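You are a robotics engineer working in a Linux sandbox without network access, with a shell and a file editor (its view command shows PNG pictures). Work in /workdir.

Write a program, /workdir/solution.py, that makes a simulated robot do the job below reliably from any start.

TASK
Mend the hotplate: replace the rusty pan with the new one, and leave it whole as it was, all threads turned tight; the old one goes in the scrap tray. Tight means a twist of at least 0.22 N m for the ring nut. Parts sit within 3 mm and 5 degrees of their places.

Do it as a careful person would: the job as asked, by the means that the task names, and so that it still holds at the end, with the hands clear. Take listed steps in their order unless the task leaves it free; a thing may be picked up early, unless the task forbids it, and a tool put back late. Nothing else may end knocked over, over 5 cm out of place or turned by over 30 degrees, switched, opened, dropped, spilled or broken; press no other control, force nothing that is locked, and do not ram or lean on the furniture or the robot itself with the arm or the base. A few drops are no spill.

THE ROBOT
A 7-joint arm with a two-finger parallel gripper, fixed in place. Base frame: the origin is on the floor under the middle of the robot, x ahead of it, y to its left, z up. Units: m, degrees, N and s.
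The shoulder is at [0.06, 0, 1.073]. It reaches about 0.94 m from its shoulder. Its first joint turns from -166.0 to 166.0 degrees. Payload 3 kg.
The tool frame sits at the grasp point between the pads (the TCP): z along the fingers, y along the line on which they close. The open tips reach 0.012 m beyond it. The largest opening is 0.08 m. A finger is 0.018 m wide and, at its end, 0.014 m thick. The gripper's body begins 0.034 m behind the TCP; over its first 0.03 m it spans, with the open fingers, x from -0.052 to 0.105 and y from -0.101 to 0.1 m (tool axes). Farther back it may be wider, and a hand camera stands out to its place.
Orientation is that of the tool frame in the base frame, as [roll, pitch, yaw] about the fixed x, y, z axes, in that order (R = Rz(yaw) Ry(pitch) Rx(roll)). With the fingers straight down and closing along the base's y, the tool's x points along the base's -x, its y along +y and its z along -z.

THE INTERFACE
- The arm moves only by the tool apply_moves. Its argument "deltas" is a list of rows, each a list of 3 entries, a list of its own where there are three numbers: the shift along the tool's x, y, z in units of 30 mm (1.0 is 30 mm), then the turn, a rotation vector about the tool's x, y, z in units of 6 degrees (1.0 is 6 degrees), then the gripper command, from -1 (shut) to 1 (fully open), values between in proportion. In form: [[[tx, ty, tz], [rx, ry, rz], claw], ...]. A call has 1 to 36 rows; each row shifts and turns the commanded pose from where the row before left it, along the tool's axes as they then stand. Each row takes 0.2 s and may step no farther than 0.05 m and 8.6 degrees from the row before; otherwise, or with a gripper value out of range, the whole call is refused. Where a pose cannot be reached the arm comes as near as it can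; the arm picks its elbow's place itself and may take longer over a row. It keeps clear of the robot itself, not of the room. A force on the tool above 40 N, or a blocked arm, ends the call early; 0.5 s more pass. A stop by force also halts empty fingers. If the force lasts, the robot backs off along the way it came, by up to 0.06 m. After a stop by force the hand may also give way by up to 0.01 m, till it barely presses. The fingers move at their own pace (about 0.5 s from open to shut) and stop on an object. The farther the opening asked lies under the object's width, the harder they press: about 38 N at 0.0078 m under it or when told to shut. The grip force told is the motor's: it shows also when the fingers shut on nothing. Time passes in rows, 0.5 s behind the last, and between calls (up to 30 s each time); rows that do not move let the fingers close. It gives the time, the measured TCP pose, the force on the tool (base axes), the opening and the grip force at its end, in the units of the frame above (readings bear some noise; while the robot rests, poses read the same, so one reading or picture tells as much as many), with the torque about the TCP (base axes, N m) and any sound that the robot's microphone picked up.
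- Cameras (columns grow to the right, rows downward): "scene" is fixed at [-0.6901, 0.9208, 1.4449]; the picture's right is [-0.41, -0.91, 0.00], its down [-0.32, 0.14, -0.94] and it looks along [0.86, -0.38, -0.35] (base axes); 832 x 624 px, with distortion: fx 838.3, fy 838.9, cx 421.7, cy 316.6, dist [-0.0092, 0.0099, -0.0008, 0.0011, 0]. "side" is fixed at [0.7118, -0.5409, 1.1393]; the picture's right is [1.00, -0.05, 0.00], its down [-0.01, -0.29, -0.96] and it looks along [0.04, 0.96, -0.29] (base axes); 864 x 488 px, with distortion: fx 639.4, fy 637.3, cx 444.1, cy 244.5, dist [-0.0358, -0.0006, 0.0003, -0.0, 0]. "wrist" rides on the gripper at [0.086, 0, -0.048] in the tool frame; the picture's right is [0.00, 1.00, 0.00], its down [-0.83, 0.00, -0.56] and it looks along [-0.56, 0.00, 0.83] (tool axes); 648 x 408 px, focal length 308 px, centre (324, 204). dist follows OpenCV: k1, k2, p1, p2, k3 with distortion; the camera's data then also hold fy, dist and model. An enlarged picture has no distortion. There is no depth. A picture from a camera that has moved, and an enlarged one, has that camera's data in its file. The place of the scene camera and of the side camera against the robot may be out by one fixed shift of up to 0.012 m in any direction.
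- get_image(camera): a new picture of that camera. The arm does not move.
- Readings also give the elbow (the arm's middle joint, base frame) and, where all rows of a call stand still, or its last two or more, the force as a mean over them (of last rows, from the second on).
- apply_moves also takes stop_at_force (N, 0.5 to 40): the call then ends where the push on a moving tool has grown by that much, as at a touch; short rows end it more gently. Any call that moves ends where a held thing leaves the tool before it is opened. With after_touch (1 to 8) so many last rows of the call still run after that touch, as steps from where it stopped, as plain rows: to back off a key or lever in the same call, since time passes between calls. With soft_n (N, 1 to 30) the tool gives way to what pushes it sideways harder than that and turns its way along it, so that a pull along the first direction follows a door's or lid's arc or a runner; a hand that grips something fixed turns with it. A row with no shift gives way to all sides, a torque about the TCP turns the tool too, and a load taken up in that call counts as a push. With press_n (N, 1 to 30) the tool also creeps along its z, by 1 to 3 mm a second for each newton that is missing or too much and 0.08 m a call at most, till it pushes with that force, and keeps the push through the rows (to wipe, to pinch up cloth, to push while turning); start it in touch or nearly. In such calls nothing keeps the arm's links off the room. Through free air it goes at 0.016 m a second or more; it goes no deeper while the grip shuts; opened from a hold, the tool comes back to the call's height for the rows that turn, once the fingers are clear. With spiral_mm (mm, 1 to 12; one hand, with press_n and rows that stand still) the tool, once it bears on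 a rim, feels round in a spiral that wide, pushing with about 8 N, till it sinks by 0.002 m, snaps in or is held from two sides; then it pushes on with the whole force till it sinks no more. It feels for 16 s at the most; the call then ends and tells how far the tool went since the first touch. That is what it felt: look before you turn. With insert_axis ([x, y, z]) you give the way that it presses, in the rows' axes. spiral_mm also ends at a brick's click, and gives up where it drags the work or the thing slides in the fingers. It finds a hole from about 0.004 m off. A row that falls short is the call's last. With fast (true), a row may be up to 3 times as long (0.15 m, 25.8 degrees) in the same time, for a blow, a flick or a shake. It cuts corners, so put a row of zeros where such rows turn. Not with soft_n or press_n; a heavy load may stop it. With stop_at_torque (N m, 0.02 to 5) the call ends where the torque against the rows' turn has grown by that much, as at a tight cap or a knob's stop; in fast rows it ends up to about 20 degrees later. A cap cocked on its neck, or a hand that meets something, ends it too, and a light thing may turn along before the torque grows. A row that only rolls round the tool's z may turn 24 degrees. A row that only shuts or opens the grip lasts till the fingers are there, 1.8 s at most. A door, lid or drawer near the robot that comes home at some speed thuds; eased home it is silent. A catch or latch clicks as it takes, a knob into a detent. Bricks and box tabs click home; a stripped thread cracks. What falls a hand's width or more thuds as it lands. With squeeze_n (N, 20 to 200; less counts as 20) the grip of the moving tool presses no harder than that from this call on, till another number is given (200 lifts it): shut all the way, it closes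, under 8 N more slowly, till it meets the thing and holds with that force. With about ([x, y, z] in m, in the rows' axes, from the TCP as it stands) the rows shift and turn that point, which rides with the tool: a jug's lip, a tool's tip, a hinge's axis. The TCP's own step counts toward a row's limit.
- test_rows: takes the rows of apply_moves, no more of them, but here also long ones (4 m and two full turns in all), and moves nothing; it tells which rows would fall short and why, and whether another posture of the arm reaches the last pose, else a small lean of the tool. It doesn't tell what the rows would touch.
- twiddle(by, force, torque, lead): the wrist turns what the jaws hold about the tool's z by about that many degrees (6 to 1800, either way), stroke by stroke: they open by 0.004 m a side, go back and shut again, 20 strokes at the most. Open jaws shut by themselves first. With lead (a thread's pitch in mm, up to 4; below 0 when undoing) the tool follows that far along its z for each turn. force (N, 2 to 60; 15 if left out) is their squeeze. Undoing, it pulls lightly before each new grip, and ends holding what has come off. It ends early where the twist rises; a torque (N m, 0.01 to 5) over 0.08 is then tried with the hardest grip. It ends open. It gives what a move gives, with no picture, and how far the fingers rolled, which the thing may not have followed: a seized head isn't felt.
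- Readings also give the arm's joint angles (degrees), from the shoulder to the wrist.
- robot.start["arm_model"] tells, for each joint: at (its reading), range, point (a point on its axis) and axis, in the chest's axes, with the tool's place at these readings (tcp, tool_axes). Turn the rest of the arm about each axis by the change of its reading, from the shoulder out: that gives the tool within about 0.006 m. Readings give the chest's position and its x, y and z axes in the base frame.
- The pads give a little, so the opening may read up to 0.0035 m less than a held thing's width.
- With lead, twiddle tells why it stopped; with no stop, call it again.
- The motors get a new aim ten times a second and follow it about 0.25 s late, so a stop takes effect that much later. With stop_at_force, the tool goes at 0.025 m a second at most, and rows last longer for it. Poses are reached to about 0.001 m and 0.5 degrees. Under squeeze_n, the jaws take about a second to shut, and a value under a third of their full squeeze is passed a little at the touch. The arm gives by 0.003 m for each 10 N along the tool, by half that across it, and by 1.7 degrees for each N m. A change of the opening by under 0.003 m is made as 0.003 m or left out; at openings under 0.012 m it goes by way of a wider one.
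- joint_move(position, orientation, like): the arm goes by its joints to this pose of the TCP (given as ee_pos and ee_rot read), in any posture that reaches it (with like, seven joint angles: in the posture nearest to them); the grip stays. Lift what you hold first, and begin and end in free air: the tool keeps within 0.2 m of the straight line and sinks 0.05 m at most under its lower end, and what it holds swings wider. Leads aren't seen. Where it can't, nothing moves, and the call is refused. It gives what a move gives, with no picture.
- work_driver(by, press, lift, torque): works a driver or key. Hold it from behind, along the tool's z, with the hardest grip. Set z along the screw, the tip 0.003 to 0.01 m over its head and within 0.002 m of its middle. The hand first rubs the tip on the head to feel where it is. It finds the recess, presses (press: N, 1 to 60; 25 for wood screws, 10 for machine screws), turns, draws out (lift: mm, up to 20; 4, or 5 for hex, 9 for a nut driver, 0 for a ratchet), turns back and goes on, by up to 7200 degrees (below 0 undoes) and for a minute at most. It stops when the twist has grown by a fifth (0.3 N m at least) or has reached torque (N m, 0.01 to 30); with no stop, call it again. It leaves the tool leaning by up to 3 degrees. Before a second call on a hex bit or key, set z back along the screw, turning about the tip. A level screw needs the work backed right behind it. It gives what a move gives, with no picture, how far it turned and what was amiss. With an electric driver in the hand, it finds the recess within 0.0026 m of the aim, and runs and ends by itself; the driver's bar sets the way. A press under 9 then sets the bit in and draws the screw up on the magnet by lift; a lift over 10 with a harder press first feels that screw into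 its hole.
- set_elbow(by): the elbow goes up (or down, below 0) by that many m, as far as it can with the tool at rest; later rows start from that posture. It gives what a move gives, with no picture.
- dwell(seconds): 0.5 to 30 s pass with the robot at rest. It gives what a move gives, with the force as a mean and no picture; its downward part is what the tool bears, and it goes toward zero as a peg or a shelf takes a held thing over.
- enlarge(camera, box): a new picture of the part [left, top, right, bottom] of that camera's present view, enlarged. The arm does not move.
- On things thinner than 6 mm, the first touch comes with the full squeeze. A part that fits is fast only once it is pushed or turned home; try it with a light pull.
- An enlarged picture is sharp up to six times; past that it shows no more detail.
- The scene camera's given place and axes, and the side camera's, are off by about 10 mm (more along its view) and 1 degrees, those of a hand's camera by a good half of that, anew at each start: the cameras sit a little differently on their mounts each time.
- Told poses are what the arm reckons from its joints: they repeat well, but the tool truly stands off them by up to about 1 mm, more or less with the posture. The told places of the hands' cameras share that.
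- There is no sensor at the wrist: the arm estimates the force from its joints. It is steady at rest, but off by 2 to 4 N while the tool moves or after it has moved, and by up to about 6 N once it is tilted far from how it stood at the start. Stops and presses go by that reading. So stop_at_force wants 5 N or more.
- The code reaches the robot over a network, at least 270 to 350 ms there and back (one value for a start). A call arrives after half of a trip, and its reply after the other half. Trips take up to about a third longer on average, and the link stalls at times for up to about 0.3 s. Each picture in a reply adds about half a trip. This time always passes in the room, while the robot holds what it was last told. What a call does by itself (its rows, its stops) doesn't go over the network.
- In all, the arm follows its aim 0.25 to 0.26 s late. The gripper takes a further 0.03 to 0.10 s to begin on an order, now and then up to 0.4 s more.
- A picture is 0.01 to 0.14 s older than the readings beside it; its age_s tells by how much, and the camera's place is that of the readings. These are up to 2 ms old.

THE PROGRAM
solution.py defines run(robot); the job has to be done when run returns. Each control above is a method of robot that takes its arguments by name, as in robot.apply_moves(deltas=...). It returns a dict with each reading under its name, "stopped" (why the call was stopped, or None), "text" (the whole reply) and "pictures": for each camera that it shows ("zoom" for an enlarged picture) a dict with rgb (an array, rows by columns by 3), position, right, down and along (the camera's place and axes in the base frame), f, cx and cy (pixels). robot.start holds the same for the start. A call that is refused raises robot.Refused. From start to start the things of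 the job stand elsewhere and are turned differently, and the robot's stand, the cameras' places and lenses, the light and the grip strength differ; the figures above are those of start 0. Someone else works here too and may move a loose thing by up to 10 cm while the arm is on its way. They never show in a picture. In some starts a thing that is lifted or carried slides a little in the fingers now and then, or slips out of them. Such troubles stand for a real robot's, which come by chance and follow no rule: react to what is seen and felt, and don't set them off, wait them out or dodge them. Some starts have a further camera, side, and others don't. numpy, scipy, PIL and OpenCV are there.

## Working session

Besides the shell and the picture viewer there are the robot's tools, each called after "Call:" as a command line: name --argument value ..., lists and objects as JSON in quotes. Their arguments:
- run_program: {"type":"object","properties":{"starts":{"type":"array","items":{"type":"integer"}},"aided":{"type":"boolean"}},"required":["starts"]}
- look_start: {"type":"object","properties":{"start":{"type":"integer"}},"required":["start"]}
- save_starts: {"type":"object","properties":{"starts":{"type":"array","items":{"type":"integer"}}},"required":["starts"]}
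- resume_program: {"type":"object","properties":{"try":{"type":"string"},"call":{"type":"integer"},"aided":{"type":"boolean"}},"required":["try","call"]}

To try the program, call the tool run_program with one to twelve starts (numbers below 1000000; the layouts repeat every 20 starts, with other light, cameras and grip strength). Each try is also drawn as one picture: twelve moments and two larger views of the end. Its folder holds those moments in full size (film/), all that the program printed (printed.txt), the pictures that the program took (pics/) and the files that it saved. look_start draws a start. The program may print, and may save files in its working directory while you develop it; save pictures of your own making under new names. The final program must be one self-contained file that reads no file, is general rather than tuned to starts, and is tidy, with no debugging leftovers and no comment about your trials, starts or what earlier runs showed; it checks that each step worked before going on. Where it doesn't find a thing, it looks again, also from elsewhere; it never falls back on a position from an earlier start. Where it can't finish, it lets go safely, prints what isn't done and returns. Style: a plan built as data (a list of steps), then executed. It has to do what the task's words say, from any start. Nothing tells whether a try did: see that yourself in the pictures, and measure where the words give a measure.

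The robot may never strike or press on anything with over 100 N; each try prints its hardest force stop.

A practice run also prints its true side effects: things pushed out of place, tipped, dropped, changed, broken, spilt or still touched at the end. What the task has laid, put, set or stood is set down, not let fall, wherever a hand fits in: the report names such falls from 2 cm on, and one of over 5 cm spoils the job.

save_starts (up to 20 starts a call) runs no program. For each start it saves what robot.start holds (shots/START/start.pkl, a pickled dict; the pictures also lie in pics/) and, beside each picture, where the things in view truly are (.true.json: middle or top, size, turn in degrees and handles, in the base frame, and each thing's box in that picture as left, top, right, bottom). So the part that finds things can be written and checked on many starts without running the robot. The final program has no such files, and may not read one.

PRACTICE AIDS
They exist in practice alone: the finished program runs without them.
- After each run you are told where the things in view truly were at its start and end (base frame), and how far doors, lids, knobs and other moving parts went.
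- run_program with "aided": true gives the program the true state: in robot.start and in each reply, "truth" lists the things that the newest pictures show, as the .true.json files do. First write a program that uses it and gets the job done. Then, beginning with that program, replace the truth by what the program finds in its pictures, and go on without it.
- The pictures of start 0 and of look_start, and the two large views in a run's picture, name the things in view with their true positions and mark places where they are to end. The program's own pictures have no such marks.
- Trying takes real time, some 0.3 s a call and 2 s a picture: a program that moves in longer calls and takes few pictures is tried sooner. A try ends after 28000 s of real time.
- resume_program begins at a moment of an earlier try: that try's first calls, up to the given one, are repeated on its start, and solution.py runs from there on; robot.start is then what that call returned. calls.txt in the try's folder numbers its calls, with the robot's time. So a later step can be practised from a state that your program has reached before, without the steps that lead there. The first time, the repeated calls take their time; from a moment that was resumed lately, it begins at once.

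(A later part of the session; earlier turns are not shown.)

View /workdir/m1049.png

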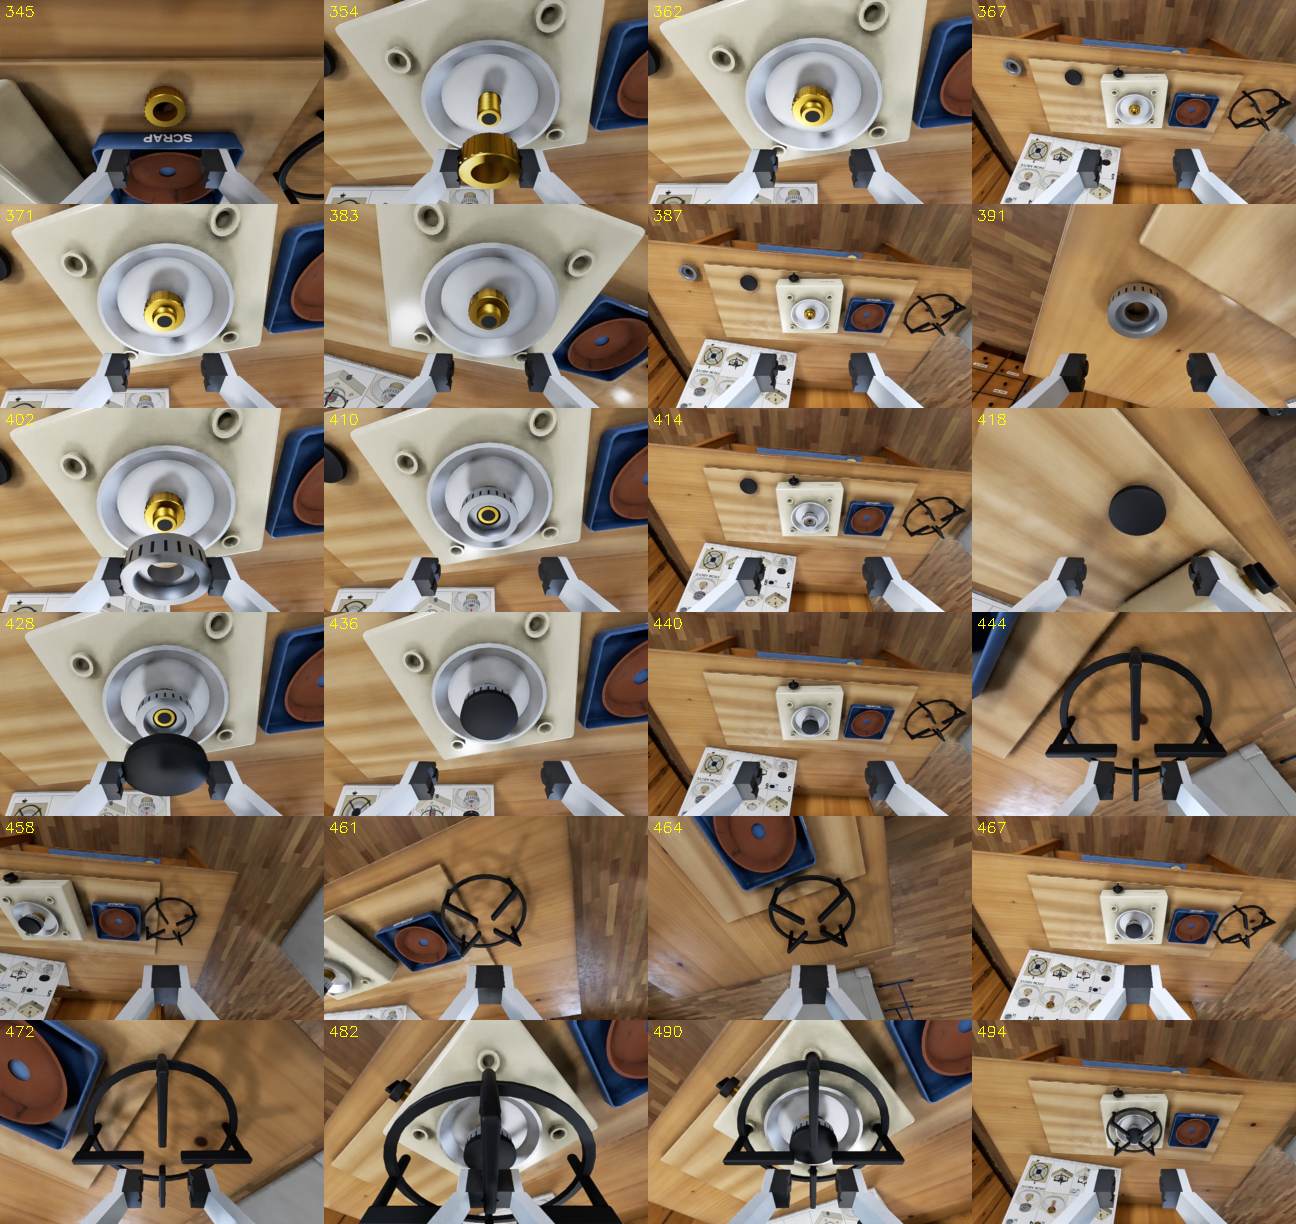

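Call:
run_program --starts '[73410,918271,450332,26813,604574,331195,787656,152937,560118,849999,99020,412661]'

```text
start 73410: the program ran to its end; ended at 921 s after 388 calls; force stops 0; side effects: none; picture: runs/089_start73410/film.png
truly, at the start (base frame, m): hotplate middle [0.627, 0.375, 0.793], turned -39.0 degrees; new pan middle [0.792, 0.269, 0.756], turned -44.0 degrees; flame crown middle [0.627, 0.376, 0.839], turned -39.0 degrees; burner cap middle [0.627, 0.376, 0.85], turned -39.0 degrees; pot grate middle [0.627, 0.376, 0.844], turned -39.0 degrees; ring nut middle [0.627, 0.376, 0.821], turned -39.0 degrees; rusty pan middle [0.627, 0.376, 0.819], turned -39.0 degrees; scrap tray top [0.491, 0.554, 0.751], turned -44.0 degrees; maple pastry board middle [0.656, 0.408, 0.741], turned -44.0 degrees
truly, at the end (base frame, m): hotplate middle [0.625, 0.375, 0.793], turned -39.0 degrees; new pan middle [0.626, 0.376, 0.819], turned -12.0 degrees; flame crown middle [0.625, 0.375, 0.839], turned -40.0 degrees; burner cap middle [0.625, 0.376, 0.85], turned -39.0 degrees; pot grate middle [0.626, 0.376, 0.844], turned -39.0 degrees; ring nut middle [0.625, 0.375, 0.821], turned -16.0 degrees; rusty pan middle [0.489, 0.556, 0.76], turned 18.0 degrees; scrap tray top [0.491, 0.554, 0.751], turned -44.0 degrees
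The hotplate is mended.

start 918271: the program ran to its end; ended at 960 s after 404 calls; force stops 0; side effects: none; picture: runs/089_start918271/film.png
truly, at the start (base frame, m): hotplate middle [0.535, 0.393, 0.793], turned -49.0 degrees; new pan middle [0.673, 0.226, 0.756], turned 108.0 degrees; flame crown middle [0.536, 0.394, 0.839], turned -49.0 degrees; burner cap middle [0.536, 0.394, 0.85], turned -49.0 degrees; pot grate middle [0.536, 0.394, 0.844], turned -49.0 degrees; ring nut middle [0.536, 0.394, 0.821], turned -49.0 degrees; rusty pan middle [0.536, 0.394, 0.819], turned -49.0 degrees; scrap tray top [0.417, 0.573, 0.751], turned -48.0 degrees
truly, at the end (base frame, m): hotplate middle [0.534, 0.392, 0.793], turned -49.0 degrees; new pan middle [0.535, 0.393, 0.819], turned 179.0 degrees; flame crown middle [0.535, 0.393, 0.839], turned -49.0 degrees; burner cap middle [0.535, 0.392, 0.85], turned -49.0 degrees; pot grate middle [0.535, 0.394, 0.844], turned -49.0 degrees; ring nut middle [0.535, 0.393, 0.821], turned -102.0 degrees; rusty pan middle [0.416, 0.574, 0.76], turned -2.0 degrees; scrap tray top [0.417, 0.573, 0.751], turned -48.0 degrees
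The hotplate is mended.

start 450332: the program ran to its end; ended at 911 s after 384 calls; force stops 0; side effects: none; picture: runs/089_start450332/film.png
truly, at the start (base frame, m): hotplate middle [0.722, 0.45, 0.793], turned -38.0 degrees; new pan middle [0.838, 0.27, 0.756], turned 122.0 degrees; flame crown middle [0.723, 0.451, 0.839], turned -38.0 degrees; burner cap middle [0.723, 0.451, 0.85], turned -38.0 degrees; pot grate middle [0.723, 0.451, 0.844], turned -38.0 degrees; ring nut middle [0.723, 0.451, 0.821], turned -38.0 degrees; rusty pan middle [0.723, 0.451, 0.819], turned -38.0 degrees; scrap tray top [0.543, 0.573, 0.751], turned -43.0 degrees
truly, at the end (base frame, m): hotplate middle [0.721, 0.447, 0.793], turned -38.0 degrees; new pan middle [0.72, 0.448, 0.819], turned 121.0 degrees; flame crown middle [0.722, 0.448, 0.839], turned -38.0 degrees; burner cap middle [0.722, 0.449, 0.85], turned -38.0 degrees; pot grate middle [0.721, 0.449, 0.844], turned -38.0 degrees; ring nut middle [0.722, 0.448, 0.821], turned -14.0 degrees; rusty pan middle [0.544, 0.573, 0.76], turned -14.0 degrees; scrap tray top [0.544, 0.574, 0.751], turned -43.0 degrees
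The hotplate is mended.

start 26813: the program ran to its end; ended at 950 s after 416 calls; force stops 0; side effects: none; picture: runs/089_start26813/film.png
truly, at the start (base frame, m): hotplate middle [0.625, 0.426, 0.793], turned -43.0 degrees; new pan middle [0.72, 0.198, 0.756], turned 140.0 degrees; flame crown middle [0.626, 0.426, 0.839], turned -43.0 degrees; burner cap middle [0.626, 0.426, 0.85], turned -43.0 degrees; pot grate middle [0.626, 0.426, 0.844], turned -43.0 degrees; ring nut middle [0.626, 0.426, 0.821], turned -43.0 degrees; rusty pan middle [0.626, 0.426, 0.819], turned -43.0 degrees; scrap tray top [0.438, 0.519, 0.751], turned -43.0 degrees; maple pastry board middle [0.606, 0.377, 0.741], turned -43.0 degrees
truly, at the end (base frame, m): hotplate middle [0.623, 0.425, 0.793], turned -42.0 degrees; new pan middle [0.624, 0.427, 0.819], turned -146.0 degrees; flame crown middle [0.624, 0.426, 0.839], turned -43.0 degrees; burner cap middle [0.623, 0.427, 0.85], turned -39.0 degrees; pot grate middle [0.624, 0.427, 0.844], turned -42.0 degrees; ring nut middle [0.624, 0.426, 0.821], turned -143.0 degrees; rusty pan middle [0.439, 0.519, 0.76], turned 3.0 degrees; scrap tray top [0.438, 0.519, 0.751], turned -43.0 degrees
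The hotplate is mended.

start 604574: the program ran to its end; ended at 962 s after 412 calls; force stops 0; side effects: none; picture: runs/089_start604574/film.png
truly, at the start (base frame, m): hotplate middle [0.73, 0.377, 0.793], turned -52.0 degrees; new pan middle [0.862, 0.22, 0.756], turned 58.0 degrees; flame crown middle [0.731, 0.378, 0.839], turned -52.0 degrees; burner cap middle [0.731, 0.378, 0.85], turned -52.0 degrees; pot grate middle [0.731, 0.378, 0.844], turned -52.0 degrees; ring nut middle [0.731, 0.378, 0.821], turned -52.0 degrees; rusty pan middle [0.731, 0.378, 0.819], turned -52.0 degrees; scrap tray top [0.551, 0.498, 0.751], turned -47.0 degrees
truly, at the end (base frame, m): hotplate middle [0.729, 0.376, 0.793], turned -51.0 degrees; new pan middle [0.731, 0.377, 0.819], turned 118.0 degrees; flame crown middle [0.73, 0.377, 0.839], turned -51.0 degrees; burner cap middle [0.73, 0.377, 0.85], turned -51.0 degrees; pot grate middle [0.731, 0.377, 0.844], turned -51.0 degrees; ring nut middle [0.73, 0.377, 0.821], turned 147.0 degrees; rusty pan middle [0.551, 0.497, 0.76], turned -1.0 degrees; scrap tray top [0.552, 0.498, 0.751], turned -47.0 degrees
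Trouble: the new pan did not come up with the fingers.
The hotplate is mended.

start 331195: the program ran to its end; ended at 907 s after 384 calls; force stops 0; side effects: none; picture: runs/089_start331195/film.png
truly, at the start (base frame, m): hotplate middle [0.585, 0.411, 0.793], turned -44.0 degrees; new pan middle [0.68, 0.24, 0.756], turned -44.0 degrees; flame crown middle [0.585, 0.412, 0.839], turned -44.0 degrees; burner cap middle [0.585, 0.412, 0.85], turned -44.0 degrees; pot grate middle [0.585, 0.412, 0.844], turned -44.0 degrees; ring nut middle [0.585, 0.412, 0.821], turned -44.0 degrees; rusty pan middle [0.585, 0.412, 0.819], turned -44.0 degrees; scrap tray top [0.376, 0.523, 0.751], turned -44.0 degrees; maple pastry board middle [0.542, 0.378, 0.741], turned -44.0 degrees
truly, at the end (base frame, m): hotplate middle [0.583, 0.411, 0.793], turned -44.0 degrees; new pan middle [0.583, 0.413, 0.819], turned -18.0 degrees; flame crown middle [0.583, 0.412, 0.839], turned -44.0 degrees; burner cap middle [0.582, 0.412, 0.85], turned -37.0 degrees; pot grate middle [0.584, 0.412, 0.844], turned -44.0 degrees; ring nut middle [0.583, 0.412, 0.821], turned 158.0 degrees; rusty pan middle [0.375, 0.523, 0.76], turned -88.0 degrees; scrap tray top [0.376, 0.523, 0.751], turned -44.0 degrees
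The hotplate is mended.

start 787656: the program ran to its end; ended at 980 s after 416 calls; force stops 0; side effects: none; picture: runs/089_start787656/film.png
truly, at the start (base frame, m): hotplate middle [0.66, 0.322, 0.793], turned -43.0 degrees; new pan middle [0.782, 0.133, 0.756], turned -57.0 degrees; flame crown middle [0.661, 0.322, 0.839], turned -43.0 degrees; burner cap middle [0.661, 0.322, 0.85], turned -43.0 degrees; pot grate middle [0.661, 0.322, 0.844], turned -43.0 degrees; ring nut middle [0.661, 0.322, 0.821], turned -43.0 degrees; rusty pan middle [0.661, 0.322, 0.819], turned -43.0 degrees; scrap tray top [0.472, 0.428, 0.751], turned -46.0 degrees; scrap tray middle [0.472, 0.428, 0.759], turned -46.0 degrees
truly, at the end (base frame, m): hotplate middle [0.658, 0.322, 0.793], turned -43.0 degrees; new pan middle [0.66, 0.323, 0.819], turned -26.0 degrees; flame crown middle [0.659, 0.323, 0.839], turned -43.0 degrees; burner cap middle [0.659, 0.323, 0.85], turned -42.0 degrees; pot grate middle [0.66, 0.323, 0.844], turned -43.0 degrees; ring nut middle [0.659, 0.323, 0.821], turned -21.0 degrees; rusty pan middle [0.471, 0.429, 0.76], turned 8.0 degrees; scrap tray top [0.472, 0.428, 0.751], turned -46.0 degrees
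Trouble: the rusty pan did not come up with the fingers.
The hotplate is mended.

start 152937: the program ran to its end; ended at 959 s after 416 calls; force stops 0; side effects: none; picture: runs/089_start152937/film.png
truly, at the start (base frame, m): hotplate middle [0.695, 0.394, 0.793], turned -44.0 degrees; new pan middle [0.79, 0.192, 0.756], turned -77.0 degrees; flame crown middle [0.696, 0.395, 0.839], turned -44.0 degrees; burner cap middle [0.696, 0.395, 0.85], turned -44.0 degrees; pot grate middle [0.696, 0.395, 0.844], turned -44.0 degrees; ring nut middle [0.696, 0.395, 0.821], turned -44.0 degrees; rusty pan middle [0.696, 0.395, 0.819], turned -44.0 degrees; scrap tray top [0.506, 0.515, 0.751], turned -43.0 degrees
truly, at the end (base frame, m): hotplate middle [0.693, 0.395, 0.793], turned -44.0 degrees; new pan middle [0.694, 0.395, 0.819], turned -14.0 degrees; flame crown middle [0.694, 0.396, 0.839], turned -86.0 degrees; burner cap middle [0.694, 0.395, 0.85], turned -43.0 degrees; pot grate middle [0.694, 0.395, 0.844], turned -44.0 degrees; ring nut middle [0.694, 0.395, 0.821], turned -21.0 degrees; rusty pan middle [0.507, 0.516, 0.76], turned 4.0 degrees; scrap tray top [0.506, 0.515, 0.751], turned -43.0 degrees
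Trouble: the load slipped out on the way.
The hotplate is mended.

start 560118: the program ran to its end; ended at 982 s after 421 calls; force stops 0; side effects: none; picture: runs/089_start560118/film.png
truly, at the start (base frame, m): hotplate middle [0.652, 0.402, 0.793], turned -45.0 degrees; new pan middle [0.743, 0.229, 0.756], turned -48.0 degrees; flame crown middle [0.653, 0.403, 0.839], turned -45.0 degrees; burner cap middle [0.653, 0.403, 0.85], turned -45.0 degrees; pot grate middle [0.653, 0.403, 0.844], turned -45.0 degrees; ring nut middle [0.653, 0.403, 0.821], turned -45.0 degrees; rusty pan middle [0.653, 0.403, 0.819], turned -45.0 degrees; scrap tray top [0.459, 0.532, 0.751], turned -48.0 degrees; maple pastry board middle [0.615, 0.376, 0.741], turned -48.0 degrees; scrap tray middle [0.459, 0.532, 0.759], turned -48.0 degrees
truly, at the end (base frame, m): hotplate middle [0.651, 0.402, 0.793], turned -45.0 degrees; new pan middle [0.652, 0.403, 0.819], turned -31.0 degrees; flame crown middle [0.652, 0.403, 0.839], turned -45.0 degrees; burner cap middle [0.652, 0.404, 0.85], turned -46.0 degrees; pot grate middle [0.652, 0.403, 0.844], turned -45.0 degrees; ring nut middle [0.652, 0.403, 0.821], turned -6.0 degrees; rusty pan middle [0.46, 0.533, 0.76], turned -1.0 degrees; scrap tray top [0.459, 0.532, 0.751], turned -48.0 degrees
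Trouble: the pot grate is not where it should be.
The hotplate is mended.

start 849999: the program ran to its end; ended at 1098 s after 472 calls; force stops 0; side effects: none; picture: runs/089_start849999/film.png
truly, at the start (base frame, m): hotplate middle [0.446, 0.41, 0.793], turned -42.0 degrees; new pan middle [0.581, 0.275, 0.756], turned 131.0 degrees; flame crown middle [0.447, 0.411, 0.839], turned -42.0 degrees; burner cap middle [0.447, 0.411, 0.85], turned -42.0 degrees; pot grate middle [0.447, 0.411, 0.844], turned -42.0 degrees; ring nut middle [0.447, 0.411, 0.821], turned -42.0 degrees; rusty pan middle [0.447, 0.411, 0.819], turned -42.0 degrees; scrap tray top [0.326, 0.589, 0.751], turned -44.0 degrees; scrap tray middle [0.326, 0.589, 0.759], turned -44.0 degrees; maple pastry board middle [0.49, 0.442, 0.741], turned -44.0 degrees
truly, at the end (base frame, m): hotplate middle [0.444, 0.409, 0.793], turned -42.0 degrees; new pan middle [0.445, 0.41, 0.819], turned 53.0 degrees; flame crown middle [0.445, 0.41, 0.839], turned -42.0 degrees; burner cap middle [0.444, 0.41, 0.85], turned -42.0 degrees; pot grate middle [0.445, 0.41, 0.844], turned -43.0 degrees; ring nut middle [0.445, 0.41, 0.821], turned 107.0 degrees; rusty pan middle [0.326, 0.588, 0.76], turned 1.0 degrees; scrap tray top [0.326, 0.589, 0.751], turned -44.0 degrees
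Trouble: the load slipped out on the way.
Trouble: the load slipped out on the way.
The hotplate is mended.

start 99020: the program ran to its end; ended at 1038 s after 434 calls; force stops 0; side effects: none; picture: runs/089_start99020/film.png
truly, at the start (base frame, m): hotplate middle [0.669, 0.31, 0.793], turned -49.0 degrees; new pan middle [0.817, 0.158, 0.756], turned -93.0 degrees; flame crown middle [0.67, 0.311, 0.839], turned -49.0 degrees; burner cap middle [0.67, 0.311, 0.85], turned -49.0 degrees; pot grate middle [0.67, 0.311, 0.844], turned -49.0 degrees; ring nut middle [0.67, 0.311, 0.821], turned -49.0 degrees; rusty pan middle [0.67, 0.311, 0.819], turned -49.0 degrees; scrap tray top [0.562, 0.498, 0.751], turned -48.0 degrees
truly, at the end (base frame, m): hotplate middle [0.67, 0.31, 0.793], turned -48.0 degrees; new pan middle [0.671, 0.31, 0.819], turned 174.0 degrees; flame crown middle [0.67, 0.31, 0.839], turned -47.0 degrees; burner cap middle [0.67, 0.309, 0.85], turned -48.0 degrees; pot grate middle [0.671, 0.31, 0.844], turned -48.0 degrees; ring nut middle [0.67, 0.31, 0.821], turned -25.0 degrees; rusty pan middle [0.562, 0.499, 0.76], turned 7.0 degrees; scrap tray top [0.562, 0.498, 0.751], turned -48.0 degrees
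Trouble: the flame crown did not come up with the fingers.
The hotplate is mended.

start 412661: the program ran to its end; ended at 1025 s after 439 calls; force stops 0; side effects: none; picture: runs/089_start412661/film.png
truly, at the start (base frame, m): hotplate middle [0.536, 0.332, 0.793], turned -45.0 degrees; new pan middle [0.604, 0.136, 0.756], turned 141.0 degrees; flame crown middle [0.537, 0.333, 0.839], turned -45.0 degrees; burner cap middle [0.537, 0.333, 0.85], turned -45.0 degrees; pot grate middle [0.537, 0.333, 0.844], turned -45.0 degrees; ring nut middle [0.537, 0.333, 0.821], turned -45.0 degrees; rusty pan middle [0.537, 0.333, 0.819], turned -45.0 degrees; scrap tray top [0.352, 0.464, 0.751], turned -45.0 degrees; scrap tray middle [0.352, 0.464, 0.759], turned -45.0 degrees; maple pastry board middle [0.514, 0.315, 0.741], turned -45.0 degrees
truly, at the end (base frame, m): hotplate middle [0.533, 0.332, 0.793], turned -45.0 degrees; new pan middle [0.534, 0.333, 0.819], turned -158.0 degrees; flame crown middle [0.533, 0.333, 0.839], turned -46.0 degrees; burner cap middle [0.533, 0.333, 0.85], turned -50.0 degrees; pot grate middle [0.534, 0.333, 0.844], turned -45.0 degrees; ring nut middle [0.533, 0.332, 0.821], turned -23.0 degrees; rusty pan middle [0.352, 0.464, 0.76], turned -1.0 degrees; scrap tray top [0.352, 0.464, 0.751], turned -45.0 degrees
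Trouble: the load slipped out on the way.
The hotplate is mended.
```

```bash
cd /workdir && for d in runs/08[789]_start*; do cmp -s solution.py $d/solution.py || echo "differs $d"; done; ls -d runs/08[789]_start* | wc -l
echo "mended: $(grep -l 'is mended' runs/08[789]_start*/printed.txt | wc -l)"
echo "slip or failed lift: $(grep -lE 'slipped|did not come up' runs/08[789]_start*/printed.txt | wc -l)"
echo "part not where left: $(grep -lE 'not where' runs/08[789]_start*/printed.txt | wc -l)"
cat runs/08[789]_start*/printed.txt | sort | uniq -c
grep -nE "open\(|pickle|truth|imwrite|np\.load|np\.save|import os" solution.py; grep -n "print(" solution.py
```

```text
36
mended: 36
slip or failed lift: 10
part not where left: 4
     36 The hotplate is mended.
      1 Trouble: the burner cap did not come up with the fingers.
      3 Trouble: the flame crown did not come up with the fingers.
      1 Trouble: the flame crown is not where it should be.
      7 Trouble: the load slipped out on the way.
      1 Trouble: the new pan did not come up with the fingers.
      1 Trouble: the pot grate is not where it should be.
      2 Trouble: the ring nut is not where it should be.
      1 Trouble: the ring nut slipped out.
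      1 Trouble: the rusty pan did not come up with the fingers.
1706:            print(f"Trouble: {trouble}.")
1708:    print("Not done: " + "; ".join(step.words for step in left) + "." if left else "The hotplate is mended.")
```

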